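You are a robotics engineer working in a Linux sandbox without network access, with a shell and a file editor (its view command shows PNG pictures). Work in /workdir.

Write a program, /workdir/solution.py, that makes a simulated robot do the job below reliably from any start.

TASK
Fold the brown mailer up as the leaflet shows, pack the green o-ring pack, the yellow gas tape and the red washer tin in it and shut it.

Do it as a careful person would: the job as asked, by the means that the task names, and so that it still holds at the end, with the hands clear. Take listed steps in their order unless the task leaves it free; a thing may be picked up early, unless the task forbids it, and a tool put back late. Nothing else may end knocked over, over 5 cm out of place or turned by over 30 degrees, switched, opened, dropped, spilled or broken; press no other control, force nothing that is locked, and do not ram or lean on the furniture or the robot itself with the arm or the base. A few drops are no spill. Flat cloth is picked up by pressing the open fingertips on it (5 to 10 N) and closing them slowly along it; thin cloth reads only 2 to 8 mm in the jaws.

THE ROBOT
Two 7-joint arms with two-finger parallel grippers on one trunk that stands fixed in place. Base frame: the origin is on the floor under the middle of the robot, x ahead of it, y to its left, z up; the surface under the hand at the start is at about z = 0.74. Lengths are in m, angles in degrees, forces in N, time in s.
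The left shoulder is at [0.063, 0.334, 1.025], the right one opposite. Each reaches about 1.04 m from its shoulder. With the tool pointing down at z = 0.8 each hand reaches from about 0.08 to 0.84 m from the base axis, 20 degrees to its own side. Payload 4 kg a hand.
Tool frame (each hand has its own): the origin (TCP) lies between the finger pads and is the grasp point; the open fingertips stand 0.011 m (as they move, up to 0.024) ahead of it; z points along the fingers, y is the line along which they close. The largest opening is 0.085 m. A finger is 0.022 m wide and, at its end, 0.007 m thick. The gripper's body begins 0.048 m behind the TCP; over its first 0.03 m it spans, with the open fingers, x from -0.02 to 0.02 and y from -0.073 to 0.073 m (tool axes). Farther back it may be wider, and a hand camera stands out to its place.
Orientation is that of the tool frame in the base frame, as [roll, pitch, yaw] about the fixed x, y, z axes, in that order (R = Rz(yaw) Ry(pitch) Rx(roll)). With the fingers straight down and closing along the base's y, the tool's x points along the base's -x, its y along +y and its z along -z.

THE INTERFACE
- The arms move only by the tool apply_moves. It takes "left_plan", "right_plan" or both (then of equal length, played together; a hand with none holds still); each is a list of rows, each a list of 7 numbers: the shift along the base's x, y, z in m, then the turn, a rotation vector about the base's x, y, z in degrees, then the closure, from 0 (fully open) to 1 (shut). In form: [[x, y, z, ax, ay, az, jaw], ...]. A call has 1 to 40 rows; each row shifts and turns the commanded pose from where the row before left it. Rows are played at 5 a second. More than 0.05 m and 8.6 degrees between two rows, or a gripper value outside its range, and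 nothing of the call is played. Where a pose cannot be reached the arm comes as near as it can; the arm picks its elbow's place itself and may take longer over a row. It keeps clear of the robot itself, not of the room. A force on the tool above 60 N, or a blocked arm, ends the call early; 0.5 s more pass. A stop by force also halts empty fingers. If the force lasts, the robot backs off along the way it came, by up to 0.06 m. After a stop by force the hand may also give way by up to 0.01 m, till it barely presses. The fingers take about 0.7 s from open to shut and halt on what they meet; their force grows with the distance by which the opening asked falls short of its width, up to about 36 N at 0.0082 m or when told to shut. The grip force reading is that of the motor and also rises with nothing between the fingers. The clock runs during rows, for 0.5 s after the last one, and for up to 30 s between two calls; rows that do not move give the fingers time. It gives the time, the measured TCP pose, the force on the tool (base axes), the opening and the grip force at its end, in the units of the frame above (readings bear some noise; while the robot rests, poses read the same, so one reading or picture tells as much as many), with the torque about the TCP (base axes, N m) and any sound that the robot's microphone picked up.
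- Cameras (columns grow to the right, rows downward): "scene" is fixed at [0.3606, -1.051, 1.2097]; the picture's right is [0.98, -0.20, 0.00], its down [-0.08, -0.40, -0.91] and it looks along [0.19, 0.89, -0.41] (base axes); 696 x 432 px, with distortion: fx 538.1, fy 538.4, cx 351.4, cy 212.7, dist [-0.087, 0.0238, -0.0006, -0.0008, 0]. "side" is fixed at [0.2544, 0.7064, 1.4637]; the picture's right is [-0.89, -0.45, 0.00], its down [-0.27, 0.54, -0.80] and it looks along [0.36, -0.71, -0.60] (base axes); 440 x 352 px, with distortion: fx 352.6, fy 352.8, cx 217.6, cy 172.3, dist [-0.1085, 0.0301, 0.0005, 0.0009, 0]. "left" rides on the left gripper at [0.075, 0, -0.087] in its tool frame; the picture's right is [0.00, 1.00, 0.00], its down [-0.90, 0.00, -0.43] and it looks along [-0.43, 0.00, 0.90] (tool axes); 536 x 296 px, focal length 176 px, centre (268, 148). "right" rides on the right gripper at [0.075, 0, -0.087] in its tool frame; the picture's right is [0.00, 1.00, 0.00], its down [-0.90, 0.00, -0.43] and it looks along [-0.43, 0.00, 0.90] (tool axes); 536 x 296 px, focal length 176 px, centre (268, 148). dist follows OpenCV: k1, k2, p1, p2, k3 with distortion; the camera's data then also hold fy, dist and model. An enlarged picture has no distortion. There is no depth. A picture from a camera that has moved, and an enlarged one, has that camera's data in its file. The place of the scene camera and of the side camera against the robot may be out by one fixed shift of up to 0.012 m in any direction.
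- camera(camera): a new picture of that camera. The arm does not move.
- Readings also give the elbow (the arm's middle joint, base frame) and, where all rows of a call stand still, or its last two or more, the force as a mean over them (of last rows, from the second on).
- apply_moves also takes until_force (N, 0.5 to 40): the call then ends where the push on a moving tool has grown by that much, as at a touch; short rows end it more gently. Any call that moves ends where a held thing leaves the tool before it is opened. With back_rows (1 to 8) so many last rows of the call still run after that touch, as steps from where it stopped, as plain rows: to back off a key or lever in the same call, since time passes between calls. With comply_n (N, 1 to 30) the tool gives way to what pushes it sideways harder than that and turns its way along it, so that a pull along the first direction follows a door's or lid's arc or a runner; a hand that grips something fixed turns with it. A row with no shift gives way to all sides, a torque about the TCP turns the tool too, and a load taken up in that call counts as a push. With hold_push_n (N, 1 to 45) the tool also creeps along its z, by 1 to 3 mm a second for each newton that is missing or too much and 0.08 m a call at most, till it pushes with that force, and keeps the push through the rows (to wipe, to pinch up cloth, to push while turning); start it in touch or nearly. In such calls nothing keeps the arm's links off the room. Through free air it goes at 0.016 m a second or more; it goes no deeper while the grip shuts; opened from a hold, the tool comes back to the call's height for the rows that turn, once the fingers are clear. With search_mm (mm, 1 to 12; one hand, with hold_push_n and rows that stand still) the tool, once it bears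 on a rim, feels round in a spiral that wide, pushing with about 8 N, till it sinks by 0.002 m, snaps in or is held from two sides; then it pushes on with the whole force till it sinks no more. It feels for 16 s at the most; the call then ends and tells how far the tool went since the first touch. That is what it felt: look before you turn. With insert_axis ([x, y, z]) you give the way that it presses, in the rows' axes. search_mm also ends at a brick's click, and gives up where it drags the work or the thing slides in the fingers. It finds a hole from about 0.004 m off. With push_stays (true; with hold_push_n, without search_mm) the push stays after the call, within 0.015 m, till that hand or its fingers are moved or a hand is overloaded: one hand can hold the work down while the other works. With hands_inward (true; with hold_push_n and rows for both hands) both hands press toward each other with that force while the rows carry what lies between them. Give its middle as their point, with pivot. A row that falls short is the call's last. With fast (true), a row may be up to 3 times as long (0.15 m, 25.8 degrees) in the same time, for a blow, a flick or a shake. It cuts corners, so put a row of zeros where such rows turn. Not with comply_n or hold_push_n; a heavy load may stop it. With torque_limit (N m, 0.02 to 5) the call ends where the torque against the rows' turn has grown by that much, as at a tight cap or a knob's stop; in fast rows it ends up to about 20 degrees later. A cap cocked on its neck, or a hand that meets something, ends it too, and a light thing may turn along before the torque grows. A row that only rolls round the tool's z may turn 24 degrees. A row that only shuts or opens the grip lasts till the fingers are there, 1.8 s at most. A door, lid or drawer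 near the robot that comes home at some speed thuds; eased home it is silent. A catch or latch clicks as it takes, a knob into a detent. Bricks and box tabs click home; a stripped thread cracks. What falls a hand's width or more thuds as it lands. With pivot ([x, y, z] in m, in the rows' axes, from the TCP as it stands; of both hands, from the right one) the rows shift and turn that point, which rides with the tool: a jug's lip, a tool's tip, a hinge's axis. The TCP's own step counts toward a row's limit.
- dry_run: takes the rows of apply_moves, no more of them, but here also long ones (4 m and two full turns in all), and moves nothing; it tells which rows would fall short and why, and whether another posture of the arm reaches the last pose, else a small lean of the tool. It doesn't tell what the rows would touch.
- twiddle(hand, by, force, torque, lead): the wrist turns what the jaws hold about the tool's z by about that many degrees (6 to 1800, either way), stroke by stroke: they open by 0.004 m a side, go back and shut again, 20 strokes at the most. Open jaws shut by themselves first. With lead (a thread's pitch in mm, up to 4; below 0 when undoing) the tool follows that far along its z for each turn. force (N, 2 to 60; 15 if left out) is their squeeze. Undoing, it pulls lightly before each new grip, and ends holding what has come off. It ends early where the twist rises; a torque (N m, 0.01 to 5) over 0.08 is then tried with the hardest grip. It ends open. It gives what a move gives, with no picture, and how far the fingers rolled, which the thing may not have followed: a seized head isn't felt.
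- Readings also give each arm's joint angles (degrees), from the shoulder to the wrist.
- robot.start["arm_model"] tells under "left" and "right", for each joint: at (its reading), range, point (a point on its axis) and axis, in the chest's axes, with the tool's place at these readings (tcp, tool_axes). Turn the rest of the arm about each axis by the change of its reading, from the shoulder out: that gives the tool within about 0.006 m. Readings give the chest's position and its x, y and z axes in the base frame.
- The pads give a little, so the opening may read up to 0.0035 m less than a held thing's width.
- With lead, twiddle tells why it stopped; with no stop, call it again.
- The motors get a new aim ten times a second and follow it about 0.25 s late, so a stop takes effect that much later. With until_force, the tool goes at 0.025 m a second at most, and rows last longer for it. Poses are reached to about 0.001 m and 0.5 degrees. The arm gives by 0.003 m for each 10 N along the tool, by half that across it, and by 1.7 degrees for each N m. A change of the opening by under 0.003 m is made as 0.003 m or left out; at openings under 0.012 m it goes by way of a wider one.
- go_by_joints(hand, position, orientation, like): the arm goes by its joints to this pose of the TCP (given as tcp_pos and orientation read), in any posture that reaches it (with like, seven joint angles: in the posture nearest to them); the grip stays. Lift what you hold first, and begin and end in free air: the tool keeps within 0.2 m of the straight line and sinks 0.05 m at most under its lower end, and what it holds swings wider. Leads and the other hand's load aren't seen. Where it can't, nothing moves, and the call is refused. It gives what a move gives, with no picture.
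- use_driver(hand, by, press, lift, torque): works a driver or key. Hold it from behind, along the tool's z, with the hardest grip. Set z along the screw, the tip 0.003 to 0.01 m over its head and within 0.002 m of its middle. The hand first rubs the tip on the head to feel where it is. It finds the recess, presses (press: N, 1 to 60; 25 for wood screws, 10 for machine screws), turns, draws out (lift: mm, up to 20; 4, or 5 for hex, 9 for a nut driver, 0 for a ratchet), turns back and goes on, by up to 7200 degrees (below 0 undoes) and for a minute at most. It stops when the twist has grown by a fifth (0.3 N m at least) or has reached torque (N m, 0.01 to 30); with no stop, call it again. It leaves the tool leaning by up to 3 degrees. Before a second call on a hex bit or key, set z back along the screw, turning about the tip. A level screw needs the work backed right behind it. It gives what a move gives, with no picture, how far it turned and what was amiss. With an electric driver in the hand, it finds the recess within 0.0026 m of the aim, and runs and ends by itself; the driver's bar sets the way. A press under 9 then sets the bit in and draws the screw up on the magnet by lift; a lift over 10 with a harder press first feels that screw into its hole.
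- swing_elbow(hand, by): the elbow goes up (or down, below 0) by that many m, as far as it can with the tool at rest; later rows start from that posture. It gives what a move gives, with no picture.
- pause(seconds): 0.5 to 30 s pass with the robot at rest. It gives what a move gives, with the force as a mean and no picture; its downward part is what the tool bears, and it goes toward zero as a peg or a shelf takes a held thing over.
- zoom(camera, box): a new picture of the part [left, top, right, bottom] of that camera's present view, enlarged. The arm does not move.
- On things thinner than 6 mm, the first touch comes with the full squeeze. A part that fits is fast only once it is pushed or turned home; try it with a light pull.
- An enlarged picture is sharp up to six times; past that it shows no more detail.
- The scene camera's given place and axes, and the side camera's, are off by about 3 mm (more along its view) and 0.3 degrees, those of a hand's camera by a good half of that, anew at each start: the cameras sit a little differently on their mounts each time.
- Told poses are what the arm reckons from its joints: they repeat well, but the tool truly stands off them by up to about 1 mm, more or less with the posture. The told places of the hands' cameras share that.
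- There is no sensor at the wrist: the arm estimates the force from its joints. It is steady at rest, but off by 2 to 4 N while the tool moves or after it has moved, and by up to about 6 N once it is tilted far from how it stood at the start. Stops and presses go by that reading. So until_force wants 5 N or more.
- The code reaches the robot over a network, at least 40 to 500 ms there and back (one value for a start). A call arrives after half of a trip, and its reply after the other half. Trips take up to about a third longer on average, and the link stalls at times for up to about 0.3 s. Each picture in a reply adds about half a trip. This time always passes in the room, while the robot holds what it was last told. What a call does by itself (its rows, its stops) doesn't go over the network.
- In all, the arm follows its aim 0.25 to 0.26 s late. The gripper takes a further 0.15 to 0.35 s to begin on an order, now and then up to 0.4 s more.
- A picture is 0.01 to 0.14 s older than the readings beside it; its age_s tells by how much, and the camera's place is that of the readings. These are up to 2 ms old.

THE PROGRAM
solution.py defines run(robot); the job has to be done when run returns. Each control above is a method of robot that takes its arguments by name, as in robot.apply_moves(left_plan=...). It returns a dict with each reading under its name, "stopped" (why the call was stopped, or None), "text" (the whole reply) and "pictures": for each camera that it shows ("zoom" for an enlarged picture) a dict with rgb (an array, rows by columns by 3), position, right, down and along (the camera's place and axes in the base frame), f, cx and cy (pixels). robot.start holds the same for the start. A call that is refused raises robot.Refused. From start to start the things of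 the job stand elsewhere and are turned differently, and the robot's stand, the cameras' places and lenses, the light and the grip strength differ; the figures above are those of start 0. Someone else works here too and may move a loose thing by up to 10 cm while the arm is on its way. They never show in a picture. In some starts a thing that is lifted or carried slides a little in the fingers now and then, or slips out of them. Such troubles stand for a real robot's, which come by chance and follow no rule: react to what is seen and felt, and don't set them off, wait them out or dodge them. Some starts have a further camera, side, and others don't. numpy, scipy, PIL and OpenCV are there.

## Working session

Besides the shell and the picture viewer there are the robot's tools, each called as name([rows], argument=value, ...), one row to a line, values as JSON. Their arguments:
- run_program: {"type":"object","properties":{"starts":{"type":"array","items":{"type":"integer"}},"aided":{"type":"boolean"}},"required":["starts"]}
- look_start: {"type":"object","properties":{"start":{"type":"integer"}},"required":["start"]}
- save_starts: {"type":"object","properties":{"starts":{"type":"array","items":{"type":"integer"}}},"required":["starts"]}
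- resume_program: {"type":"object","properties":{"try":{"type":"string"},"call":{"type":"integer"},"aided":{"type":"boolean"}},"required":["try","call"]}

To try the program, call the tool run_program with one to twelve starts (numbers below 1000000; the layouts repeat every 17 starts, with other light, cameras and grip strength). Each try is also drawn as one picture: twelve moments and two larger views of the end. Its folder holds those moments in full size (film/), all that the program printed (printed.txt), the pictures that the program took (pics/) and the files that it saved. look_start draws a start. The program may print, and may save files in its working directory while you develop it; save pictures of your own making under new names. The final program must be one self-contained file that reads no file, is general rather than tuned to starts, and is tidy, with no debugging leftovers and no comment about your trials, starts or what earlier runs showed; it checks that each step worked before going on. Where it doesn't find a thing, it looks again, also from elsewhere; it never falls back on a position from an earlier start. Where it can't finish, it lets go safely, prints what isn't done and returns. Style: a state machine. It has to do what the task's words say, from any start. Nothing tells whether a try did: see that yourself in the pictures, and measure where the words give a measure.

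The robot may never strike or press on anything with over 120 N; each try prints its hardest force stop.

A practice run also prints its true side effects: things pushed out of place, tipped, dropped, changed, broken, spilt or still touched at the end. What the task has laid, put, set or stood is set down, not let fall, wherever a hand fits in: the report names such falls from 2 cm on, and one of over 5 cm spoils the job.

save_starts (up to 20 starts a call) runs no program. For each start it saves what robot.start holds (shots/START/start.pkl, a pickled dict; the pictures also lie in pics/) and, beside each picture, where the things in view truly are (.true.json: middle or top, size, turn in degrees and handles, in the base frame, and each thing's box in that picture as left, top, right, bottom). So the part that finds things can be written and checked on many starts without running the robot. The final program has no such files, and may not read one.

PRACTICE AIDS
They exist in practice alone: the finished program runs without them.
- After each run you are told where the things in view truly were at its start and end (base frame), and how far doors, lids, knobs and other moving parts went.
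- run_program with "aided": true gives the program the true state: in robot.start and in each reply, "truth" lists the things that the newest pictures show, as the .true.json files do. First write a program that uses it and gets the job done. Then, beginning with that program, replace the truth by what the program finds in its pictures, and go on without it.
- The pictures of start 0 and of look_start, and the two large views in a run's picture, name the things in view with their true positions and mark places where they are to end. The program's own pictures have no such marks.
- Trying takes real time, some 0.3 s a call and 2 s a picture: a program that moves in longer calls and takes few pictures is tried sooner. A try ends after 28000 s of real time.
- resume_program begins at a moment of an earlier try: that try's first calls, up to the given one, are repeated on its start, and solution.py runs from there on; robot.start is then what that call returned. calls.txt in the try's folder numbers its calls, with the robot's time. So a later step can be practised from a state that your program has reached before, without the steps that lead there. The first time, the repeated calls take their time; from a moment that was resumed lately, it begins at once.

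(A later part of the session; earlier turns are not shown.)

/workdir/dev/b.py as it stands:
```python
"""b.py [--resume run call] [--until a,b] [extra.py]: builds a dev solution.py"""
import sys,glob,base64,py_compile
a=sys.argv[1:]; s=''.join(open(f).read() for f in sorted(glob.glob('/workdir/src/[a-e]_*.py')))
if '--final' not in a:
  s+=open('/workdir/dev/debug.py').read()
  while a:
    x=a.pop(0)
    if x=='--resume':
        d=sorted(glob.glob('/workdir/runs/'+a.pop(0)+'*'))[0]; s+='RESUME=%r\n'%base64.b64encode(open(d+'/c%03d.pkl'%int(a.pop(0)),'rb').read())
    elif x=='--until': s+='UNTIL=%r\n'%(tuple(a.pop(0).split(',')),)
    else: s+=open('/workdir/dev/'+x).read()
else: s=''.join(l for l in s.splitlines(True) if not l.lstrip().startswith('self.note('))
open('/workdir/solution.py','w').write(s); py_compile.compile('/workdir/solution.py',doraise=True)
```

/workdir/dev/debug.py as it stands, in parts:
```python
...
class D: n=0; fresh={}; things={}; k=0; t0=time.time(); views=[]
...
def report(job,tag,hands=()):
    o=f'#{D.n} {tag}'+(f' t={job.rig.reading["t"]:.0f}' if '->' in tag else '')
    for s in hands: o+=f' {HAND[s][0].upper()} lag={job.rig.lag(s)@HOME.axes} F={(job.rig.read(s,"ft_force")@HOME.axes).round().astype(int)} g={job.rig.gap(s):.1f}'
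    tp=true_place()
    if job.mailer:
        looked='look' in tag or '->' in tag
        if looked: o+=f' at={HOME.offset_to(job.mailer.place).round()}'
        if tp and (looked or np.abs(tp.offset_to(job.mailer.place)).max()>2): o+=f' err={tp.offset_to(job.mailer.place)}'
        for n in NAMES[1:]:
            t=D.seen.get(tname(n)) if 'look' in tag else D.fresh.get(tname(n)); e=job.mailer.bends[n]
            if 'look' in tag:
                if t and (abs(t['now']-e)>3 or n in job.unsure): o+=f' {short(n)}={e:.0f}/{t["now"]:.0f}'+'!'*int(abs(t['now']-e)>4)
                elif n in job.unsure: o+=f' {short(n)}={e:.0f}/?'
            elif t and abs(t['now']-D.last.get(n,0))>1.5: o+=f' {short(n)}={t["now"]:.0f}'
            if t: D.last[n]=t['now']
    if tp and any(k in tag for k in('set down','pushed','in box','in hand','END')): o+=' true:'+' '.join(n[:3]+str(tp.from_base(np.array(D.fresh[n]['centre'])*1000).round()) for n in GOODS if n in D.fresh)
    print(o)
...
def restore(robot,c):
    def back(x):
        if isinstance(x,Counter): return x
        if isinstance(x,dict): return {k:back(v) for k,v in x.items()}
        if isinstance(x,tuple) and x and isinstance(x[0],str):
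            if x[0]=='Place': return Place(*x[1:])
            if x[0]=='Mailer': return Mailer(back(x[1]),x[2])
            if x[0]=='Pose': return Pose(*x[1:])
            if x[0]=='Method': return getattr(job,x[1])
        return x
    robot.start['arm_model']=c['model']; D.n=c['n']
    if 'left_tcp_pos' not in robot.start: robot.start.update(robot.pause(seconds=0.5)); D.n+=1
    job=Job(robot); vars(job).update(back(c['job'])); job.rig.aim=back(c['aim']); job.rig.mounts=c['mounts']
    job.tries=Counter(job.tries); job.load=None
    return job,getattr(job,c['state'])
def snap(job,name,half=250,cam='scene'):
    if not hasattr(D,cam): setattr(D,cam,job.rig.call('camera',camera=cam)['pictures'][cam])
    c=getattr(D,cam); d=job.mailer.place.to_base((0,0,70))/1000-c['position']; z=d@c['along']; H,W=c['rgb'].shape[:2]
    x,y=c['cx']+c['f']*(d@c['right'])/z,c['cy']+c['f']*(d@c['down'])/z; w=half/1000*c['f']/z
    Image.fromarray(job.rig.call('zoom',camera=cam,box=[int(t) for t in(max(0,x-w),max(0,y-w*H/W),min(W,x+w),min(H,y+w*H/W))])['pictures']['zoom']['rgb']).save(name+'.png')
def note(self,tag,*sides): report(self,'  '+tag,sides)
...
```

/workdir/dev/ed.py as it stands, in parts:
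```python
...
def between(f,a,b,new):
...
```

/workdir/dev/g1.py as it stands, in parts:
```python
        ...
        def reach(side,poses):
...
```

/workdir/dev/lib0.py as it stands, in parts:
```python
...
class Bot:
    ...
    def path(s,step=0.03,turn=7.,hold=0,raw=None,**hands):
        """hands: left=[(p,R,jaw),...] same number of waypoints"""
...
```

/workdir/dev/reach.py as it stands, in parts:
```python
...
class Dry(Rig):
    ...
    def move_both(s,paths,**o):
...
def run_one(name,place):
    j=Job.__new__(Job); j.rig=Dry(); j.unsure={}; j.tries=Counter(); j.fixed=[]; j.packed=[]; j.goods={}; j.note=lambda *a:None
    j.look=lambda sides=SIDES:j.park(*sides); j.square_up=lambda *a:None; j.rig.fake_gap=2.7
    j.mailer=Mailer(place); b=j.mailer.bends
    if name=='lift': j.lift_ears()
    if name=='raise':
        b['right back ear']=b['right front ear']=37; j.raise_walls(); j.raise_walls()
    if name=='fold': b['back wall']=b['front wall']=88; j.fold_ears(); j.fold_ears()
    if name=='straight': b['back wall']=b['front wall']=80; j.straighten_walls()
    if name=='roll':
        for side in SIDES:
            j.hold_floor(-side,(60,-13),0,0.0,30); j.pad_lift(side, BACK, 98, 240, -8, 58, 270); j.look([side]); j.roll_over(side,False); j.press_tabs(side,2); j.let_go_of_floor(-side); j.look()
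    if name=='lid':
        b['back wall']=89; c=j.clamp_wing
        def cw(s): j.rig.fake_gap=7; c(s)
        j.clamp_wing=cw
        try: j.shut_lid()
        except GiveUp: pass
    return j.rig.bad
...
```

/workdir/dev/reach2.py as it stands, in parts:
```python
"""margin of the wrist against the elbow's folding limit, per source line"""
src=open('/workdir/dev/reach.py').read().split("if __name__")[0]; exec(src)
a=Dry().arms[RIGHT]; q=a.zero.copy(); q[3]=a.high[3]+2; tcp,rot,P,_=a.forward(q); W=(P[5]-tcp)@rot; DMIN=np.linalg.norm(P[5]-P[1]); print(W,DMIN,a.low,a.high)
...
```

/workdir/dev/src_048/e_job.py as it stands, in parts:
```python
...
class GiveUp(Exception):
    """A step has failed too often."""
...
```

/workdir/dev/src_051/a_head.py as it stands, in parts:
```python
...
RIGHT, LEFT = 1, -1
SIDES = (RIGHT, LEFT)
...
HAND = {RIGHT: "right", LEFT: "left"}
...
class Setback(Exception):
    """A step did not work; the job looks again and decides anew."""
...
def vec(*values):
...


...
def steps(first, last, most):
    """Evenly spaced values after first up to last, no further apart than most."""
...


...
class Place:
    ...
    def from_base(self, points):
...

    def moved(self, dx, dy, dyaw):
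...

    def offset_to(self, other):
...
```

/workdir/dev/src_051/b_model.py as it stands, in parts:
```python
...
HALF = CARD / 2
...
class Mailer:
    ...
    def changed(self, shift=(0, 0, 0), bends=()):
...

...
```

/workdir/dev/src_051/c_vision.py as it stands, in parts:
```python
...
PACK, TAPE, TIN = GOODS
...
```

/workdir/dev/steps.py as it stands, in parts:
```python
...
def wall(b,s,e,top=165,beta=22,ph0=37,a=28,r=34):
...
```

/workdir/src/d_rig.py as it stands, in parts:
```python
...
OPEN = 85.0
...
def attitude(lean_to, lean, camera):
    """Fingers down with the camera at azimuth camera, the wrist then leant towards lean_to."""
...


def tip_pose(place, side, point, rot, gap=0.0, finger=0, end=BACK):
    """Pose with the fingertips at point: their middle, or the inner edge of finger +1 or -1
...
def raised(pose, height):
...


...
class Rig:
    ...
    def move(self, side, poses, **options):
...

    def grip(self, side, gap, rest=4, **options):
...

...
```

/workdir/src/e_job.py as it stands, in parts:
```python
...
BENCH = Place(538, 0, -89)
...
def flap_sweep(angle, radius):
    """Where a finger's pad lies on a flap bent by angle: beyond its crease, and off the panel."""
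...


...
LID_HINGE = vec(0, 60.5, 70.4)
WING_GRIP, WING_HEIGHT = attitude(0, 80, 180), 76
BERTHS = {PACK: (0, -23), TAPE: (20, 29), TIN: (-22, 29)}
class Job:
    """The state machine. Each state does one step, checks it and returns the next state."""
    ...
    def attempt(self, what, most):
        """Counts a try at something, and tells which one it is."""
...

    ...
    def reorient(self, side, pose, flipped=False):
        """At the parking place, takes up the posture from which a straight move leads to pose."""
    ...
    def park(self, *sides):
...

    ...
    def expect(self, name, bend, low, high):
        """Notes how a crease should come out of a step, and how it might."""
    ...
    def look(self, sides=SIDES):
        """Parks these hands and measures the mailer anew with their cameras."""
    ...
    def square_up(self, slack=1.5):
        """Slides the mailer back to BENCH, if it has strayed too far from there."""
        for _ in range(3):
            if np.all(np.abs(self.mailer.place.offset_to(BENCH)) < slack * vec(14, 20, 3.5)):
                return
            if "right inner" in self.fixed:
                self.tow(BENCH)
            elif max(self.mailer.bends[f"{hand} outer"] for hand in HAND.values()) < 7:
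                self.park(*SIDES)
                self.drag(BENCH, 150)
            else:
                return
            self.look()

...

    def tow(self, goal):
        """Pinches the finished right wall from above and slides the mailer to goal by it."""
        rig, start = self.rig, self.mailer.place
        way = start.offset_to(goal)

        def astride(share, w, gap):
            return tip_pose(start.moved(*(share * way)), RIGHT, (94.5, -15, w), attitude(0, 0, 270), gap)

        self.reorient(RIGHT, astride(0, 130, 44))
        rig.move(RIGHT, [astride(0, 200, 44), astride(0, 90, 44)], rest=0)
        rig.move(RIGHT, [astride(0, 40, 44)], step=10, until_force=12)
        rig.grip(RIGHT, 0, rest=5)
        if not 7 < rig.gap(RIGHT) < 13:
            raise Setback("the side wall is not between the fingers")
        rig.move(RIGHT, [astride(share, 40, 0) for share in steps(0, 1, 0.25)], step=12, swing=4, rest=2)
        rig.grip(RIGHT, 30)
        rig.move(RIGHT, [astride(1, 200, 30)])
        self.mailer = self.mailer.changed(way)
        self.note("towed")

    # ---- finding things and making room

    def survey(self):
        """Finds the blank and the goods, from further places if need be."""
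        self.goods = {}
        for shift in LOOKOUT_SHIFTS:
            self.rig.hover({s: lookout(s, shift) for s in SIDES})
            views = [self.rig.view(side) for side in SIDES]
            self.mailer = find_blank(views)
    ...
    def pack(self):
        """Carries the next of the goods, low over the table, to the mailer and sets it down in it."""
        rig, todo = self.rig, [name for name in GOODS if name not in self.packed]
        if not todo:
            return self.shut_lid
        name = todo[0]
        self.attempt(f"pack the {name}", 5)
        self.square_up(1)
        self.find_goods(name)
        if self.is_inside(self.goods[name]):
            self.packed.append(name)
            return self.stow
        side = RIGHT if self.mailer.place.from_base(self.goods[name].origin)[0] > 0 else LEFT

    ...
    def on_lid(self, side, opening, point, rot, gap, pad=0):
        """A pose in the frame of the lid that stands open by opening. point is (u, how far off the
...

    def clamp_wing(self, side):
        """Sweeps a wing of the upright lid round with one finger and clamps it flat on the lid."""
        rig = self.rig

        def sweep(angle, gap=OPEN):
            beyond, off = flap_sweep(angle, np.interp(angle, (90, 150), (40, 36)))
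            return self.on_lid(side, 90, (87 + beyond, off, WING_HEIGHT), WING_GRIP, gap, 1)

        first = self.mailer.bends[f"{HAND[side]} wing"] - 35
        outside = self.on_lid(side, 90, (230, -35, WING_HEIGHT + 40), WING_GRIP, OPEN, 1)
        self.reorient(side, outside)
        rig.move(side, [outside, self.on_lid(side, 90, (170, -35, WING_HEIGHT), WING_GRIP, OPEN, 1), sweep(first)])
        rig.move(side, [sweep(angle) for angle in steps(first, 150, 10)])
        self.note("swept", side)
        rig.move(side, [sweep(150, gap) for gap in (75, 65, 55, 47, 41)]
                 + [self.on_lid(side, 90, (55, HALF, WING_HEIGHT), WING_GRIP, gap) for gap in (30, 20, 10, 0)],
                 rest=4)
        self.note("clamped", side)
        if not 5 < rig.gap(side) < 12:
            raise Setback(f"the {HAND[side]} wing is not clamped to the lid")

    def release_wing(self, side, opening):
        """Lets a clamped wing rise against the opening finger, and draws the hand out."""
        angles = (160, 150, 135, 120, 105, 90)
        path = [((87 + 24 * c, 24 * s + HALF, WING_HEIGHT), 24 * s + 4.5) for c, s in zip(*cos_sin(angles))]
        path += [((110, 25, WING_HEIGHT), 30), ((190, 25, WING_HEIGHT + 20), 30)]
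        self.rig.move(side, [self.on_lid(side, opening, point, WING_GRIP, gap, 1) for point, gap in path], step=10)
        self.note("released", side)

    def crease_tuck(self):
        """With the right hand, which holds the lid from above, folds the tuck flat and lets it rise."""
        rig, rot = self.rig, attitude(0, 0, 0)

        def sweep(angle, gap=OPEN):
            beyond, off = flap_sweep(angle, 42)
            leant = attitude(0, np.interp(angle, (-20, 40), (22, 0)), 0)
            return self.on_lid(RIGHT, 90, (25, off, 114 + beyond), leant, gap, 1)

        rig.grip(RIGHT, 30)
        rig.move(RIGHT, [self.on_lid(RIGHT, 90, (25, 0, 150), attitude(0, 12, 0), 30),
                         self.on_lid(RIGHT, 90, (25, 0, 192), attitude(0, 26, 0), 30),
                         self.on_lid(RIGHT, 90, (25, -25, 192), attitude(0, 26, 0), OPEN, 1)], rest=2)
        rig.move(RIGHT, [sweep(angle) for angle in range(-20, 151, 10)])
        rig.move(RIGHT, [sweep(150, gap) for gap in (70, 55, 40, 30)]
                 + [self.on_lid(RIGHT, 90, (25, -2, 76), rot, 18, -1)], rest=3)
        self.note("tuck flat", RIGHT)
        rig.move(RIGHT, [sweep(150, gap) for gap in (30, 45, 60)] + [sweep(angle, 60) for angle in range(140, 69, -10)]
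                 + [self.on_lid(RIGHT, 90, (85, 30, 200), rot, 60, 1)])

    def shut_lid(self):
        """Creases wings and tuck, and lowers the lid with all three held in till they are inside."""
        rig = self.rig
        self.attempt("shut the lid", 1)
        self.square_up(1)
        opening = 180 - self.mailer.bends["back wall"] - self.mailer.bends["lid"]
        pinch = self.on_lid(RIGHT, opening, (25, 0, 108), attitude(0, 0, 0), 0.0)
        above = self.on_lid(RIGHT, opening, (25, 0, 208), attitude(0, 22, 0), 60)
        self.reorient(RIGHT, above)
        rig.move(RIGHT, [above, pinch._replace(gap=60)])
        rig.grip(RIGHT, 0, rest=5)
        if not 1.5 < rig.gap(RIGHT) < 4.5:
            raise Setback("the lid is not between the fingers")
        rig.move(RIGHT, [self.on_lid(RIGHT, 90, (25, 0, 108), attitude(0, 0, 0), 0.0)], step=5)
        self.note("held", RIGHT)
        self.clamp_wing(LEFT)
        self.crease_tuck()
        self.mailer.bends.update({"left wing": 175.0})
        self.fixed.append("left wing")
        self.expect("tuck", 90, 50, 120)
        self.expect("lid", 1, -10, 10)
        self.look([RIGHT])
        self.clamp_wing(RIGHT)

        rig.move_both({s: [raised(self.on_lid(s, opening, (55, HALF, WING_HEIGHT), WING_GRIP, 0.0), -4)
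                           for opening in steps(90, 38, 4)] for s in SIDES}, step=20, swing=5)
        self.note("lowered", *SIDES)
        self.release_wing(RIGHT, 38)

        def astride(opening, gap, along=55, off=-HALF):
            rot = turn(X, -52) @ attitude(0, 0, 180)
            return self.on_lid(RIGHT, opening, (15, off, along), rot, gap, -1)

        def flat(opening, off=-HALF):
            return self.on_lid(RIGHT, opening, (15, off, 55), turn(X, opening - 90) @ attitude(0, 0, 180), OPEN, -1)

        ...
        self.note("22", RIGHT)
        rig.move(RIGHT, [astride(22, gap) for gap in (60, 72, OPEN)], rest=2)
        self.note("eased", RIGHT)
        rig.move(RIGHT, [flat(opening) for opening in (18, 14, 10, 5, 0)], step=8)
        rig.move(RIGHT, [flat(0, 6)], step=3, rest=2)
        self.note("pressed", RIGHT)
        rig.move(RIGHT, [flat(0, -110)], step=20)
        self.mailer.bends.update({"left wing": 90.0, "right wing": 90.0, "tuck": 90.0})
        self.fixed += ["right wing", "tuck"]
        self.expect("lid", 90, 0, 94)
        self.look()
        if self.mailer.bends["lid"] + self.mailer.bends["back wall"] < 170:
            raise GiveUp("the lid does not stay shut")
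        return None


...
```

```bash
cd /workdir; cat > /tmp/e.py <<'EOF'
import sys; sys.path.insert(0,'dev'); from ed import *
between('e_job.py','    def tow(self','    # ---- finding things','''    def astride_wall(self, place, back, gap):
        """The right hand's pose astride the finished right wall, or drawn back from there."""
        rot = attitude(270, 20, 270)
        return tip_pose(place, RIGHT, vec(94.5, -25, 42) - back * rot[:, 2], rot, gap)

    def hold_wall(self):
        rig, place = self.rig, self.mailer.place
        self.reorient(RIGHT, self.astride_wall(place, 100, 44))
        rig.move(RIGHT, [self.astride_wall(place, back, 44) for back in (170, 50)], rest=0)
        rig.move(RIGHT, [self.astride_wall(place, 0, 44)], step=10, until_force=12)
        rig.grip(RIGHT, 0, rest=5)
        if not 7 < rig.gap(RIGHT) < 13:
            raise Setback("the side wall is not between the fingers")

    def let_go_of_wall(self):
        self.rig.grip(RIGHT, 30)
        self.rig.move(RIGHT, [self.astride_wall(self.mailer.place, 170, 30)])

    def tow(self, goal):
        """Slides the mailer to goal by its finished right wall."""
        start, way = self.mailer.place, self.mailer.place.offset_to(goal)
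        self.hold_wall()
        self.rig.move(RIGHT, [self.astride_wall(start.moved(*(share * way)), 0, 0.0)
                              for share in steps(0, 1, 0.25)], step=12, swing=4, rest=2)
        self.mailer = self.mailer.changed(way)
        self.note("towed")
        self.let_go_of_wall()

''')
between('e_job.py','    def clamp_wing(self','    def release_wing','''    def opening(self):
        return 180 - self.mailer.bends["back wall"] - self.mailer.bends["lid"]

    def hold_lid(self, side):
        """Pinches the lid from above, past the tuck that is still flat, and holds it upright."""
        rig, opening, rot = self.rig, self.opening(), attitude(0, 0, 0)
        above = self.on_lid(side, opening, (LID_GRIP, 0, 208), attitude(0, 22, 0), 60)
        self.reorient(side, above)
        rig.move(side, [above, self.on_lid(side, opening, (LID_GRIP, 0, 108), rot, 60)])
        rig.grip(side, 0, rest=5)
        if not 1.5 < rig.gap(side) < 4.5:
            raise Setback("the lid is not between the fingers")
        rig.move(side, [self.on_lid(side, 90, (LID_GRIP, 0, 108), rot, 0.0)], step=5)
        self.note("held", side)

    def let_go_of_lid(self, side):
        self.rig.grip(side, 30)
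        self.rig.move(side, [self.on_lid(side, 90, (LID_GRIP, 0, height), attitude(0, lean, 0), 30)
                             for height, lean in ((150, 12), (192, 26))], rest=0)

    def on_wing(self, side, opening, angle, backed=True):
        """One finger behind a wing that is bent by angle; past square the other backs the lid."""
        beyond, off = flap_sweep(angle, np.interp(angle, (90, 150), (40, 36)))
        gap = np.interp(angle, (70, 110), (OPEN, off + 4)) if backed else OPEN
        return self.on_lid(side, opening, (87 + beyond, off, WING_HEIGHT), WING_GRIP, gap, 1)

    def sweep_wing(self, side, opening, angle):
        """Comes in from the side behind a wing and sweeps it round to angle. Returns that way."""
        first = min(self.mailer.bends[f"{HAND[side]} wing"] - 35, 45)
        off = flap_sweep(first, 40)[1]
        way = [self.on_lid(side, opening, (u, off - 5, WING_HEIGHT + up), WING_GRIP, OPEN, 1)
               for u, up in ((230, 40), (170, 0))]
        way += [self.on_wing(side, opening, bend) for bend in (first, *steps(first, angle, 10))]
        self.expect(f"{HAND[side]} wing", 90, -10, 112)
        self.reorient(side, way[0])
        self.rig.move(side, way[:3])
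        self.rig.move(side, way[3:], rest=2)
        self.note("swept", side)
        return way

    def clamp_wing(self, side, opening):
        """Sweeps a wing right round and clamps it flat on the lid."""
        rig = self.rig
        self.sweep_wing(side, opening, 150)
        rig.move(side, [self.on_lid(side, opening, (55, HALF, WING_HEIGHT), WING_GRIP, gap)
                        for gap in (20, 10, 0)], rest=4)
        self.note("clamped", side)
        if not 5 < rig.gap(side) < 12:
            raise Setback(f"the {HAND[side]} wing is not clamped to the lid")

''')
between('e_job.py','    def crease_tuck(self','''        self.release_wing(RIGHT, 38)''','''    def crease_tuck(self):
        """With the right hand, which holds the lid from above, folds the tuck flat and lets it rise."""
        rig = self.rig

        def sweep(angle):
            beyond, off = flap_sweep(angle, 42)
            rot = attitude(0, np.interp(angle, (-20, 40), (22, 0)), 0)
            gap = np.interp(angle, (60, 100), (OPEN, off + 5))
            return self.on_lid(RIGHT, 90, (LID_GRIP, off, 114 + beyond), rot, gap, 1)

        self.let_go_of_lid(RIGHT)
        rig.move(RIGHT, [self.on_lid(RIGHT, 90, (LID_GRIP, -25, 192), attitude(0, 26, 0), OPEN, 1)], rest=2)
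        self.expect("tuck", 85, -10, 120)
        rig.move(RIGHT, [sweep(angle) for angle in range(-20, 91, 10)])
        self.note("tuck square", RIGHT)
        rig.move(RIGHT, [sweep(angle) for angle in range(100, 151, 10)]
                 + [self.on_lid(RIGHT, 90, (LID_GRIP, -2, 76), attitude(0, 0, 0), 18, -1)], rest=3)
        self.note("tuck flat", RIGHT)
        rig.move(RIGHT, [sweep(angle) for angle in range(150, 69, -10)]
                 + [self.on_lid(RIGHT, 90, (85, 30, 200), attitude(0, 15, 0), 60, 1)])

    def crease_wing(self):
        """Bends the right wing part of the way, as long as a hand can hold the lid from above."""
        if self.mailer.bends["right wing"] > 45 or self.mailer.bends["tuck"] > 60:
            return self.gather_flaps
        self.attempt("crease the right wing", 3)
        self.square_up(1)
        self.hold_lid(LEFT)
        self.rig.move(RIGHT, self.sweep_wing(RIGHT, 90, 130)[::-1])
        self.let_go_of_lid(LEFT)
        self.look()
        return self.crease_wing

    def gather_flaps(self):
        """Creases the tuck, and ends with each hand clamping a wing flat on the lid."""
        self.attempt("fold the flaps of the lid in", 3)
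        self.square_up(1.2)
        if self.mailer.bends["tuck"] < 60:
            self.hold_lid(RIGHT)
            self.clamp_wing(LEFT, 90)
            self.crease_tuck()
        else:
            opening = self.opening()
            self.hold_wall()
            self.clamp_wing(LEFT, opening)
            self.rig.move(LEFT, [self.on_lid(LEFT, angle, (55, HALF, WING_HEIGHT), WING_GRIP, 0.0)
                                 for angle in steps(opening, 90.1, 5)])
            self.let_go_of_wall()
        self.expect("left wing", 175, 170, 176)
        self.expect("lid", 1, -10, 10)
        self.look([RIGHT])
        self.expect("left wing", 100, -10, 112)
        if self.mailer.bends["tuck"] < 60:
            raise Setback("the tuck is not creased")
        self.clamp_wing(RIGHT, 90)
        return self.shut_lid

    def shut_lid(self):
        """Lowers the lid, with wings and tuck held in till they are inside, and presses it home."""
        rig = self.rig
        self.attempt("shut the lid", 1)
        rig.move_both({s: [raised(self.on_lid(s, opening, (55, HALF, WING_HEIGHT), WING_GRIP, 0.0), -4)
                           for opening in steps(90, 38, 4)] for s in SIDES}, step=20, swing=5)
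        self.note("lowered", *SIDES)
''')
sub('e_job.py','''WING_GRIP, WING_HEIGHT = attitude(0, 80, 180), 76''','''LID_GRIP = 8
WING_GRIP, WING_HEIGHT = attitude(0, 80, 180), 76''')
sub('e_job.py','''            return self.shut_lid
        name = todo[0]''','''            return self.crease_wing
        name = todo[0]''')
sub('e_job.py','''        self.fixed += ["right wing", "tuck"]
''','''        self.fixed += ["left wing", "right wing", "tuck"]
        self.unsure = {}
''')
sub('e_job.py','''            if "right inner" in self.fixed:
                self.tow''','''            if "right inner" in self.fixed and self.opening() > 70:
                self.tow''')
sub('dev/debug.py',"""    if tp and any(k in tag for k in('set down','pushed','in box','in hand','END'))""","""    if 'brown mailer' in D.fresh and D.fresh['brown mailer']['centre'][2]>0.7425: o+=' z=%.0f'%(D.fresh['brown mailer']['centre'][2]*1000-741)
    if tp and len(job.packed)==3 and PACK in D.fresh: o+=' pv=%.0f'%tp.from_base(np.array(D.fresh[PACK]['centre'])*1000)[1]
    if tp and any(k in tag for k in('set down','pushed','in box','in hand','END'))""")
sub('dev/debug.py',"""return job,getattr(job,c['state'])""","""return job,getattr(job,globals().get('FROM') or c['state'])""")
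sub('dev/reach.py',"""        b['back wall']=89; c=j.clamp_wing
        def cw(s): j.rig.fake_gap=7; c(s)
        j.clamp_wing=cw
        try: j.shut_lid()""","""        b['back wall']=89; c=j.clamp_wing; j.crease_wing(); j.rig.fake_gap=9; j.tow(BENCH); j.mailer.place=place; j.rig.fake_gap=2.7
        def cw(s,o): j.rig.fake_gap=7; c(s,o)
        j.clamp_wing=cw; j.gather_flaps()
        try: j.shut_lid()""")
EOF
python3 /tmp/e.py; python3 dev/reach2.py lid | cut -c1-250; echo "FROM='crease_wing'" > dev/f1.py; python3 dev/b.py --resume 052_start12 429 f1.py
```

```text
[   0.11   -0.1  -309.5 ] 247.29630170499934 [-173. -124. -173.    4. -173. -115. -173.] [173. 124. 173. 143. 173. 115. 173.]
735.0563168877528
lid (0, 0, 0) {}
lid (-12, 0, 0) {}
lid (0, 0, -5) {}
lid (0, 0, 8) {}
lid (0, -30, 0) {}
lid (0, 30, 0) {}
lid (30, 0, 0) {}
lid (40, 20, 5) {('crease_t', 885, 'r', 'far'): 1, ('crease_t', 887, 'r', 'far'): 0}
lid (40, 20, -5) {('sweep_wi', 851, 'l', 'far'): 8, ('crease_t', 887, 'r', 'far'): 8}
lid (40, -20, 0) {}
```

resume_program(try="052_start12", call=429, aided=true)

```text
start 12: the program ran to its end; ended at 1718 s after 136 calls; force stops 0; side effects: none; picture: runs/053_start12/film.png
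truly, at the start (base frame, m): brown mailer middle [0.592, -0.067, 0.741], turned -122.0 degrees; green o-ring pack middle [0.608, -0.434, 0.748], turned -80.0 degrees; brown mailer inside top [0.596, -0.069, 0.743], turned -122.0 degrees; yellow gas tape middle [0.514, -0.419, 0.748], turned -67.0 degrees; red washer tin middle [0.504, 0.266, 0.748], turned -7.0 degrees; brown mailer right inner wall middle [0.482, -0.243, 0.741], turned to 0.0 degrees (shut 90.0, open 0.0); brown mailer front wall middle [0.513, -0.017, 0.741], turned to 0.0 degrees (shut 90.0, open 0.0); brown mailer right wall top middle [0.501, -0.212, 0.741], turned to 0.0 degrees (shut 90.0, open 0.0); brown mailer right front ear middle [0.45, -0.121, 0.741], turned to -0.0 degrees (shut 90.0, open 0.0); brown mailer right outer wall middle [0.522, -0.18, 0.741], turned to -0.0 degrees (shut 90.0, open 0.0); brown mailer left front ear middle [0.578, 0.085, 0.741], turned to -0.0 degrees (shut 90.0, open 0.0); brown mailer right back ear middle [0.606, -0.218, 0.741], turned to 0.0 degrees (shut 90.0, open 0.0); brown mailer right lid wing middle [0.69, -0.261, 0.741], turned to 0.0 degrees (shut 90.0, open 0.0); brown mailer left outer wall middle [0.663, 0.046, 0.741], turned to -0.0 degrees (shut 90.0, open 0.0); brown mailer back wall middle [0.672, -0.116, 0.741], turned to -0.0 degrees (shut 90.0, open 0.0); brown mailer left wall top middle [0.683, 0.078, 0.741], turned to 0.0 degrees (shut 90.0, open 0.0)
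truly, at the end (base frame, m): brown mailer middle [0.537, 0.0, 0.741], turned -89.0 degrees; green o-ring pack middle [0.511, 0.0, 0.751], turned -88.0 degrees; brown mailer inside top [0.541, 0.0, 0.743], turned -89.0 degrees; yellow gas tape middle [0.569, -0.047, 0.751], turned -70.0 degrees; red washer tin middle [0.57, 0.02, 0.751], turned -6.0 degrees; brown mailer right lid wing middle [0.57, -0.096, 0.867], turned to 68.7 degrees (shut 90.0, open 0.0); brown mailer left lid wing middle [0.567, 0.081, 0.867], turned to 103.2 degrees (shut 90.0, open 0.0); brown mailer left wall top middle [0.536, 0.095, 0.81], turned to 90.8 degrees (shut 90.0, open 0.0); brown mailer right wall top middle [0.538, -0.096, 0.811], turned to 87.4 degrees (shut 90.0, open 0.0); brown mailer right front ear middle [0.506, -0.096, 0.775], turned to 89.5 degrees (shut 90.0, open 0.0); brown mailer left front ear middle [0.503, 0.094, 0.775], turned to 89.5 degrees (shut 90.0, open 0.0); brown mailer left outer wall middle [0.536, 0.098, 0.776], turned to 89.6 degrees (shut 90.0, open 0.0); brown mailer right outer wall middle [0.538, -0.099, 0.776], turned to 89.6 degrees (shut 90.0, open 0.0); brown mailer tuck flap middle [0.562, 0.0, 0.936], turned to 66.9 degrees (shut 90.0, open 0.0); brown mailer left inner wall middle [0.536, 0.091, 0.776], turned to 88.6 degrees (shut 90.0, open 0.0); brown mailer right inner wall middle [0.538, -0.092, 0.777], turned to 92.0 degrees (shut 90.0, open 0.0)
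truly, parts that move: brown mailer right inner wall turns from 90 (shut) to 0 (open) degrees: 0 at the start, 0 to 99.8 on the way, 92 at the end; brown mailer front wall turns from 90 (shut) to 0 (open) degrees: 0 at the start, 0 to 149.4 on the way, 89.6 at the end; brown mailer right wall top turns from 90 (shut) to 0 (open) degrees: 0 at the start, 0 to 98.4 on the way, 87.4 at the end; brown mailer right front ear turns from 90 (shut) to 0 (open) degrees: -0 at the start, -59.3 to 166.9 on the way, 89.5 at the end; brown mailer right outer wall turns from 90 (shut) to 0 (open) degrees: -0 at the start, -0 to 90.4 on the way, 89.6 at the end; brown mailer left front ear turns from 90 (shut) to 0 (open) degrees: -0 at the start, -31.2 to 166.8 on the way, 89.5 at the end; brown mailer right back ear turns from 90 (shut) to 0 (open) degrees: 0 at the start, -59.1 to 163.9 on the way, 89.5 at the end; brown mailer right lid wing turns from 90 (shut) to 0 (open) degrees: 0 at the start, 0 to 131.4 on the way, 68.7 at the end
```

```bash
cd /workdir; cut -c1-230 runs/053*/log.txt
```

```text
#434 apply_moves ['left hand out of reach, approached as far as the arm can: row 9 (row 9: the arm would meet the other arm; short by 0.012 m and 0.0 degrees)']
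Setback in crease_wing: a pose was out of reach
#434 crease_wing -> recover t=1302 at=[19. -6. -0.] err=[-0.1 1.1 -0.1] fw=89 bw=89 ro=90 rt=88 ri=91 lt=91 li=88 pv=-21
#443 look 0.88 at=[19. -6. 0.] err=[-0.1 1. 0. ] pv=-21
#449 towed rbe=90 pv=-21
#456 look 0.88 at=[8. 1. 1.] err=[ 0. 0.6 -0.3] pv=-22
#456 recover -> crease_wing t=1358 at=[8. 1. 1.] err=[ 0. 0.6 -0.3] pv=-22
#461 held L lag=[ 0.2 0.2 -0.9] F=[ 2 0 -1] g=3.2 err=[-2.1 2.3 -0.1] tuck=2 z=2 pv=-21
#465 swept R lag=[ 0.3 -0.4 0.6] F=[ 3 -1 2] g=33.6 err=[-3.8 1.3 -0.1] rw=131 z=2 pv=-23
#476 look 0.89 at=[11. 1. 1.] err=[-0.4 1.3 -0.1] rw=50/69! pv=-22
#476 crease_wing -> crease_wing t=1431 at=[11. 1. 1.] err=[-0.4 1.3 -0.1] pv=-22
#476 crease_wing -> gather_flaps t=1431 at=[11. 1. 1.] err=[-0.4 1.3 -0.1] pv=-22
#481 held R lag=[ 0.1 0.8 -1.2] F=[1 0 2] g=2.8 err=[-2.3 0.9 0.1] pv=-22
#485 swept L lag=[ 1.2 -0.6 0.7] F=[-1 -2 1] g=23.9 err=[-3.5 1.2 0.2] lw=147 z=2 pv=-22
#486 clamped L lag=[ 1.1 -0.2 0.3] F=[ 2 -2 1] g=7.6 err=[-2.5 0.5 0.2] lw=172 pv=-22
#490 tuck square R lag=[0.3 2.3 2.9] F=[2 3 8] g=58.9 lid=1 tuck=57 pv=-22
#491 tuck flat R lag=[-1. -0.6 4.8] F=[ 0 -4 8] g=45.5 err=[-2.9 0.9 -2.1] tuck=98 z=2 pv=-22
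#496 look 0.92 at=[12. 2. 1.] err=[-0.6 0.3 -0.2] lid=-1/-0 tuck=52/51 rw=48/69! lw=172/172 pv=-24
Setback in gather_flaps: the tuck is not creased
#496 gather_flaps -> recover t=1512 at=[12. 2. 1.] err=[-0.6 0.3 -0.2] pv=-24
#504 look 0.91 at=[19. 5. 2.] err=[-0.5 0.6 -0.5] rw=49/69! lw=102/104 pv=-24
#510 towed pv=-23
#517 look 0.91 at=[8. 1. 1.] err=[-0.5 0.7 -0.3] rw=47/69! pv=-23
#517 recover -> gather_flaps t=1559 at=[8. 1. 1.] err=[-0.5 0.7 -0.3] pv=-23
Setback in gather_flaps: the lid is not between the fingers
#521 gather_flaps -> recover t=1582 at=[8. 1. 1.] err=[-1.9 0.6 -0.5] lid=7 tuck=115 z=7 pv=-22
#528 look 0.83 at=[22. 3. 1.] err=[-0.5 1. 0.2] tuck=53/64! rw=51/69! pv=-24
#534 towed lid=1 z=3 pv=-23
#541 look 0.87 at=[8. 2. 1.] err=[0.3 1. 0.5] tuck=51/64! rw=48/69! pv=-23
#541 recover -> gather_flaps t=1639 at=[8. 2. 1.] err=[0.3 1. 0.5] pv=-23
Setback in gather_flaps: the lid is not between the fingers
#545 gather_flaps -> recover t=1661 at=[8. 2. 1.] err=[-13. 0.8 0.2] lid=7 tuck=115 z=2 pv=-26
#552 look 0.85 at=[23. 3. 1.] err=[0.2 1. 0.1] tuck=49/67! rw=50/69! pv=-26
#558 towed lid=1 pv=-26
#565 look 0.86 at=[8. 1. 1.] err=[0.7 0.8 0.2] tuck=48/67! rw=48/69! pv=-26
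#565 recover -> gather_flaps t=1717 at=[8. 1. 1.] err=[0.7 0.8 0.2] pv=-26
Traceback (most recent call last): File "solution.py", line 1875, in run state=job.step(state) if hasattr(job,'step') else state() ~~~~~~~~^^^^^^^ File "solution.py", line 895, in step return state() File "solution.py", line 1698,
```

```bash
cd /workdir; ls runs/053_start12 | head -50; ls runs/053_start12/pics | tail -30; ls runs/053_start12/film; sed -n '488,492p' runs/053_start12/calls.txt
```

```text
c434.pkl
c456.pkl
c476.pkl
c496.pkl
c517.pkl
c521.pkl
c541.pkl
c545.pkl
c565.pkl
calls.txt
film
film.png
log.txt
pics
printed.txt
solution.py
v430.pkl
v431.pkl
v442.pkl
v443.pkl
v455.pkl
v456.pkl
v475.pkl
v476.pkl
v496.pkl
v503.pkl
v504.pkl
v516.pkl
v517.pkl
v527.pkl
v528.pkl
v540.pkl
v541.pkl
v551.pkl
v552.pkl
v564.pkl
v565.pkl
532_zoom.json
532_zoom.png
533_zoom.json
533_zoom.png
554_zoom.json
554_zoom.png
561_zoom.json
561_zoom.png
562_zoom.json
562_zoom.png
575_zoom.json
575_zoom.png
576_zoom.json
576_zoom.png
586_zoom.json
586_zoom.png
587_zoom.json
587_zoom.png
600_zoom.json
600_zoom.png
601_zoom.json
601_zoom.png
611_zoom.json
611_zoom.png
612_zoom.json
612_zoom.png
625_zoom.json
625_zoom.png
626_zoom.json
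626_zoom.png
00_0s.png
01_40s.png
02_98s.png
03_160s.png
04_243s.png
05_398s.png
06_570s.png
07_893s.png
08_1058s.png
09_1241s.png
10_1535s.png
11_1718s.png
488 1481.3 s apply_moves
489 1483.0 s apply_moves
490 1486.9 s apply_moves
491 1489.7 s apply_moves
492 1493.3 s apply_moves
```

```bash
cd /workdir; cat > /tmp/e.py <<'EOF'
import sys; sys.path.insert(0,'dev'); from ed import *
sub('e_job.py','''        self.reorient(side, above)
        rig.move(side, [above, self.on_lid''','''        self.park(-side)
        self.reorient(side, above)
        rig.move(side, [above, self.on_lid''')
EOF
python3 /tmp/e.py; cat > dev/x3.py <<'EOF'
UNTIL=('shut_lid','recover')
def crease_tuck(self):
        rig = self.rig
        def sweep(angle):
            beyond, off = flap_sweep(angle, 42)
            rot = attitude(0, np.interp(angle, (-20, 40), (22, 0)), 0)
            gap = np.interp(angle, (60, 100), (OPEN, off + 5))
            return self.on_lid(RIGHT, 90, (LID_GRIP, off, 114 + beyond), rot, gap, 1)
        self.let_go_of_lid(RIGHT)
        rig.move(RIGHT, [self.on_lid(RIGHT, 90, (LID_GRIP, -25, 192), attitude(0, 26, 0), OPEN, 1)], rest=2)
        self.note('over',RIGHT); snap(self,'s0',170)
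        for k,a in enumerate(([-20],[-10,0,10,20],[30,40,50,60],[70,80,90],[100,110,120])):
            rig.move(RIGHT, [sweep(x) for x in a],rest=2); self.note(f'a{a[-1]}',RIGHT); snap(self,f's{k+1}',170)
        raise GiveUp('x')
Job.crease_tuck=crease_tuck
EOF
python3 dev/b.py --resume 053_start12 476 x3.py
```

```text
(no output)
```

resume_program(try="053_start12", call=476, aided=true)

```text
start 12: the program ran to its end; ended at 1492 s after 27 calls; force stops 0; side effects: mailer lid is still touched; mailer left dust is still touched; mailer flap is still touched; picture: runs/054_start12/film.png
truly, at the start (base frame, m): brown mailer middle [0.592, -0.067, 0.741], turned -122.0 degrees; green o-ring pack middle [0.608, -0.434, 0.748], turned -80.0 degrees; brown mailer inside top [0.596, -0.069, 0.743], turned -122.0 degrees; yellow gas tape middle [0.514, -0.419, 0.748], turned -67.0 degrees; red washer tin middle [0.504, 0.266, 0.748], turned -7.0 degrees; brown mailer right inner wall middle [0.482, -0.243, 0.741], turned to 0.0 degrees (shut 90.0, open 0.0); brown mailer front wall middle [0.513, -0.017, 0.741], turned to 0.0 degrees (shut 90.0, open 0.0); brown mailer right wall top middle [0.501, -0.212, 0.741], turned to 0.0 degrees (shut 90.0, open 0.0); brown mailer right front ear middle [0.45, -0.121, 0.741], turned to -0.0 degrees (shut 90.0, open 0.0); brown mailer right outer wall middle [0.522, -0.18, 0.741], turned to -0.0 degrees (shut 90.0, open 0.0); brown mailer left front ear middle [0.578, 0.085, 0.741], turned to -0.0 degrees (shut 90.0, open 0.0); brown mailer right back ear middle [0.606, -0.218, 0.741], turned to 0.0 degrees (shut 90.0, open 0.0); brown mailer right lid wing middle [0.69, -0.261, 0.741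], turned to 0.0 degrees (shut 90.0, open 0.0); brown mailer left outer wall middle [0.663, 0.046, 0.741], turned to -0.0 degrees (shut 90.0, open 0.0); brown mailer back wall middle [0.672, -0.116, 0.741], turned to -0.0 degrees (shut 90.0, open 0.0); brown mailer left wall top middle [0.683, 0.078, 0.741], turned to 0.0 degrees (shut 90.0, open 0.0)
truly, at the end (base frame, m): brown mailer middle [0.541, 0.002, 0.743], turned -89.0 degrees; green o-ring pack middle [0.519, 0.003, 0.753], turned -88.0 degrees; brown mailer inside top [0.545, 0.002, 0.745], turned -89.0 degrees; yellow gas tape middle [0.573, -0.042, 0.752], turned -68.0 degrees; red washer tin middle [0.567, 0.023, 0.753], turned -7.0 degrees; brown mailer tuck flap middle [0.571, 0.001, 0.933], turned to 78.0 degrees (shut 90.0, open 0.0); brown mailer left lid wing middle [0.597, 0.063, 0.87], turned to 172.0 degrees (shut 90.0, open 0.0); brown mailer lid middle [0.601, 0.002, 0.869], turned to 0.5 degrees (shut 90.0, open 0.0); brown mailer left wall top middle [0.54, 0.097, 0.813], turned to 90.9 degrees (shut 90.0, open 0.0); brown mailer right lid wing middle [0.579, -0.095, 0.868], turned to 68.9 degrees (shut 90.0, open 0.0); brown mailer left back ear middle [0.573, 0.097, 0.777], turned to 89.5 degrees (shut 90.0, open 0.0); brown mailer left inner wall middle [0.54, 0.093, 0.779], turned to 88.5 degrees (shut 90.0, open 0.0); brown mailer left outer wall middle [0.54, 0.1, 0.779], turned to 89.6 degrees (shut 90.0, open 0.0); brown mailer back wall middle [0.601, 0.003, 0.777], turned to 89.9 degrees (shut 90.0, open 0.0); brown mailer right wall top middle [0.543, -0.094, 0.811], turned to 87.8 degrees (shut 90.0, open 0.0); brown mailer front wall middle [0.482, 0.001, 0.778], turned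 to 89.4 degrees (shut 90.0, open 0.0)
truly, parts that move: brown mailer right inner wall turns from 90 (shut) to 0 (open) degrees: 0 at the start, 0 to 92.1 on the way, 91.6 at the end; brown mailer front wall turns from 90 (shut) to 0 (open) degrees: 0 at the start, 0 to 89.4 on the way, 89.4 at the end; brown mailer right wall top turns from 90 (shut) to 0 (open) degrees: 0 at the start, 0 to 88.3 on the way, 87.8 at the end; brown mailer right front ear turns from 90 (shut) to 0 (open) degrees: -0 at the start, -0 to -0 on the way, -0 at the end; brown mailer right outer wall turns from 90 (shut) to 0 (open) degrees: -0 at the start, -0 to 89.7 on the way, 89.6 at the end; brown mailer left front ear turns from 90 (shut) to 0 (open) degrees: -0 at the start, -0 to -0 on the way, -0 at the end; brown mailer right back ear turns from 90 (shut) to 0 (open) degrees: 0 at the start, 0 to 89.5 on the way, 89.5 at the end; brown mailer right lid wing turns from 90 (shut) to 0 (open) degrees: 0 at the start, 0 to 131.4 on the way, 68.9 at the end
```

```bash
cd /workdir; cut -c1-200 runs/054*/log.txt | head -14; python3 - <<'EOF'
from PIL import Image
import glob,numpy as np
fs=sorted(glob.glob('/workdir/runs/054*/s?.png')); ims=[np.array(Image.open(f).convert('RGB').resize((520,323))) for f in fs]
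Image.fromarray(np.vstack([np.hstack(ims[:3]),np.hstack(ims[3:6])])).save('/tmp/v.png')
EOF
```

```text
#483 held R lag=[ 0.2 0.7 -0.3] F=[1 1 2] g=2.8 err=[-2.3 0.9 0.1] bw=90 rbe=90 ro=90 rt=88 ri=92 rw=69 lt=91 li=88 z=2 pv=-22
#487 swept L lag=[ 0.2 -0.9 0.1] F=[2 0 2] g=23.7 err=[-3.5 0.4 0.3] fw=89 lo=90 lw=146 z=2 pv=-21
#488 clamped L lag=[ 0.1 -0.7 -0.1] F=[2 0 2] g=7.6 err=[-2.4 0.7 -0.1] lw=172 z=2 pv=-22
#491 over R lag=[-0.4 0.7 0.3] F=[3 0 4] g=84.9 err=[-2.4 0.2 -0.2] z=2 pv=-22
#494 a-20 R lag=[ 0.4 0.6 -0.2] F=[0 0 2] g=84.9 lbe=90 z=2 pv=-21
#496 a20 R lag=[1.2 1.6 0.9] F=[2 4 3] g=85.1 tuck=12 z=2 pv=-22
#498 a60 R lag=[0.6 2.2 4.4] F=[1 2 8] g=85.1 lid=2 tuck=36 pv=-22
#500 a90 R lag=[0.4 1.7 3.4] F=[1 0 7] g=58.9 err=[-1.4 -2.1 1. ] tuck=58 pv=-22
#502 a120 R lag=[-0.7 0.4 4.4] F=[ 1 -1 10] g=49.9 tuck=78 z=2 pv=-22
Traceback (most recent call last): File "solution.py", line 1876, in run state=job.step(state) if hasattr(job,'step') else state() ~~~~~~~~^^^^^^^ File "solution.py", line 895, in step return state() 
```

View /tmp/v.png

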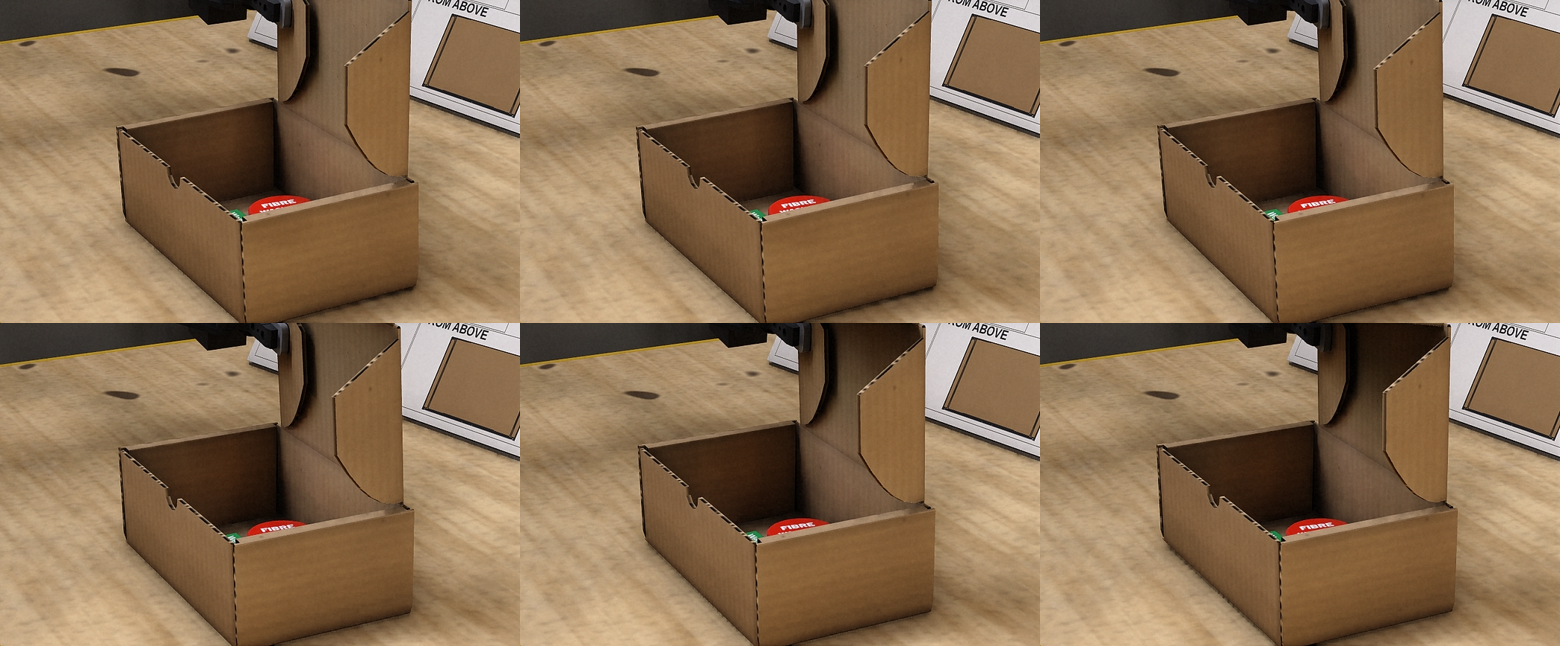

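```bash
cd /workdir; sed -i 's/def snap(job,name,half=250,cam=.scene.):/def snap(job,name,half=250,cam="scene",at=(0,0,70)):/; s/to_base((0,0,70))\/1000/to_base(at)\/1000/' dev/debug.py; sed -i 's/,170)/,150,at=(0,40,200))/g' dev/x3.py; python3 dev/b.py --resume 053_start12 476 x3.py
```

```text
(no output)
```

resume_program(try="053_start12", call=476, aided=true)

```text
start 12: the program ran to its end; ended at 1492 s after 27 calls; force stops 0; side effects: mailer lid is still touched; mailer left dust is still touched; mailer flap is still touched; picture: runs/055_start12/film.png
truly, at the start (base frame, m): brown mailer middle [0.592, -0.067, 0.741], turned -122.0 degrees; green o-ring pack middle [0.608, -0.434, 0.748], turned -80.0 degrees; brown mailer inside top [0.596, -0.069, 0.743], turned -122.0 degrees; yellow gas tape middle [0.514, -0.419, 0.748], turned -67.0 degrees; red washer tin middle [0.504, 0.266, 0.748], turned -7.0 degrees; brown mailer right inner wall middle [0.482, -0.243, 0.741], turned to 0.0 degrees (shut 90.0, open 0.0); brown mailer front wall middle [0.513, -0.017, 0.741], turned to 0.0 degrees (shut 90.0, open 0.0); brown mailer right wall top middle [0.501, -0.212, 0.741], turned to 0.0 degrees (shut 90.0, open 0.0); brown mailer right front ear middle [0.45, -0.121, 0.741], turned to -0.0 degrees (shut 90.0, open 0.0); brown mailer right outer wall middle [0.522, -0.18, 0.741], turned to -0.0 degrees (shut 90.0, open 0.0); brown mailer left front ear middle [0.578, 0.085, 0.741], turned to -0.0 degrees (shut 90.0, open 0.0); brown mailer right back ear middle [0.606, -0.218, 0.741], turned to 0.0 degrees (shut 90.0, open 0.0); brown mailer right lid wing middle [0.69, -0.261, 0.741], turned to 0.0 degrees (shut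 90.0, open 0.0); brown mailer left outer wall middle [0.663, 0.046, 0.741], turned to -0.0 degrees (shut 90.0, open 0.0); brown mailer back wall middle [0.672, -0.116, 0.741], turned to -0.0 degrees (shut 90.0, open 0.0); brown mailer left wall top middle [0.683, 0.078, 0.741], turned to 0.0 degrees (shut 90.0, open 0.0)
truly, at the end (base frame, m): brown mailer middle [0.542, 0.002, 0.743], turned -89.0 degrees; green o-ring pack middle [0.52, 0.003, 0.752], turned -87.0 degrees; brown mailer inside top [0.546, 0.003, 0.744], turned -89.0 degrees; yellow gas tape middle [0.575, -0.042, 0.752], turned -68.0 degrees; red washer tin middle [0.568, 0.024, 0.752], turned -6.0 degrees; brown mailer tuck flap middle [0.572, 0.002, 0.932], turned to 78.4 degrees (shut 90.0, open 0.0); brown mailer left lid wing middle [0.597, 0.064, 0.869], turned to 172.0 degrees (shut 90.0, open 0.0); brown mailer lid middle [0.602, 0.003, 0.869], turned to 0.1 degrees (shut 90.0, open 0.0); brown mailer left wall top middle [0.541, 0.097, 0.812], turned to 90.9 degrees (shut 90.0, open 0.0); brown mailer right lid wing middle [0.58, -0.094, 0.868], turned to 69.0 degrees (shut 90.0, open 0.0); brown mailer left inner wall middle [0.54, 0.094, 0.778], turned to 88.5 degrees (shut 90.0, open 0.0); brown mailer left outer wall middle [0.54, 0.101, 0.778], turned to 89.6 degrees (shut 90.0, open 0.0); brown mailer back wall middle [0.601, 0.003, 0.777], turned to 89.8 degrees (shut 90.0, open 0.0); brown mailer right wall top middle [0.545, -0.093, 0.811], turned to 87.8 degrees (shut 90.0, open 0.0); brown mailer right inner wall middle [0.544, -0.089, 0.777], turned to 91.6 degrees (shut 90.0, open 0.0); brown mailer front wall middle [0.483, 0.001, 0.777], turned to 89.4 degrees (shut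 90.0, open 0.0)
truly, parts that move: brown mailer right inner wall turns from 90 (shut) to 0 (open) degrees: 0 at the start, 0 to 91.6 on the way, 91.6 at the end; brown mailer front wall turns from 90 (shut) to 0 (open) degrees: 0 at the start, 0 to 89.4 on the way, 89.4 at the end; brown mailer right wall top turns from 90 (shut) to 0 (open) degrees: 0 at the start, 0 to 87.8 on the way, 87.8 at the end; brown mailer right front ear turns from 90 (shut) to 0 (open) degrees: -0 at the start, -0 to -0 on the way, -0 at the end; brown mailer right outer wall turns from 90 (shut) to 0 (open) degrees: -0 at the start, -0 to 89.6 on the way, 89.6 at the end; brown mailer left front ear turns from 90 (shut) to 0 (open) degrees: -0 at the start, -0 to -0 on the way, -0 at the end; brown mailer right back ear turns from 90 (shut) to 0 (open) degrees: 0 at the start, 0 to 89.5 on the way, 89.5 at the end; brown mailer right lid wing turns from 90 (shut) to 0 (open) degrees: 0 at the start, 0 to 69 on the way, 69 at the end
```

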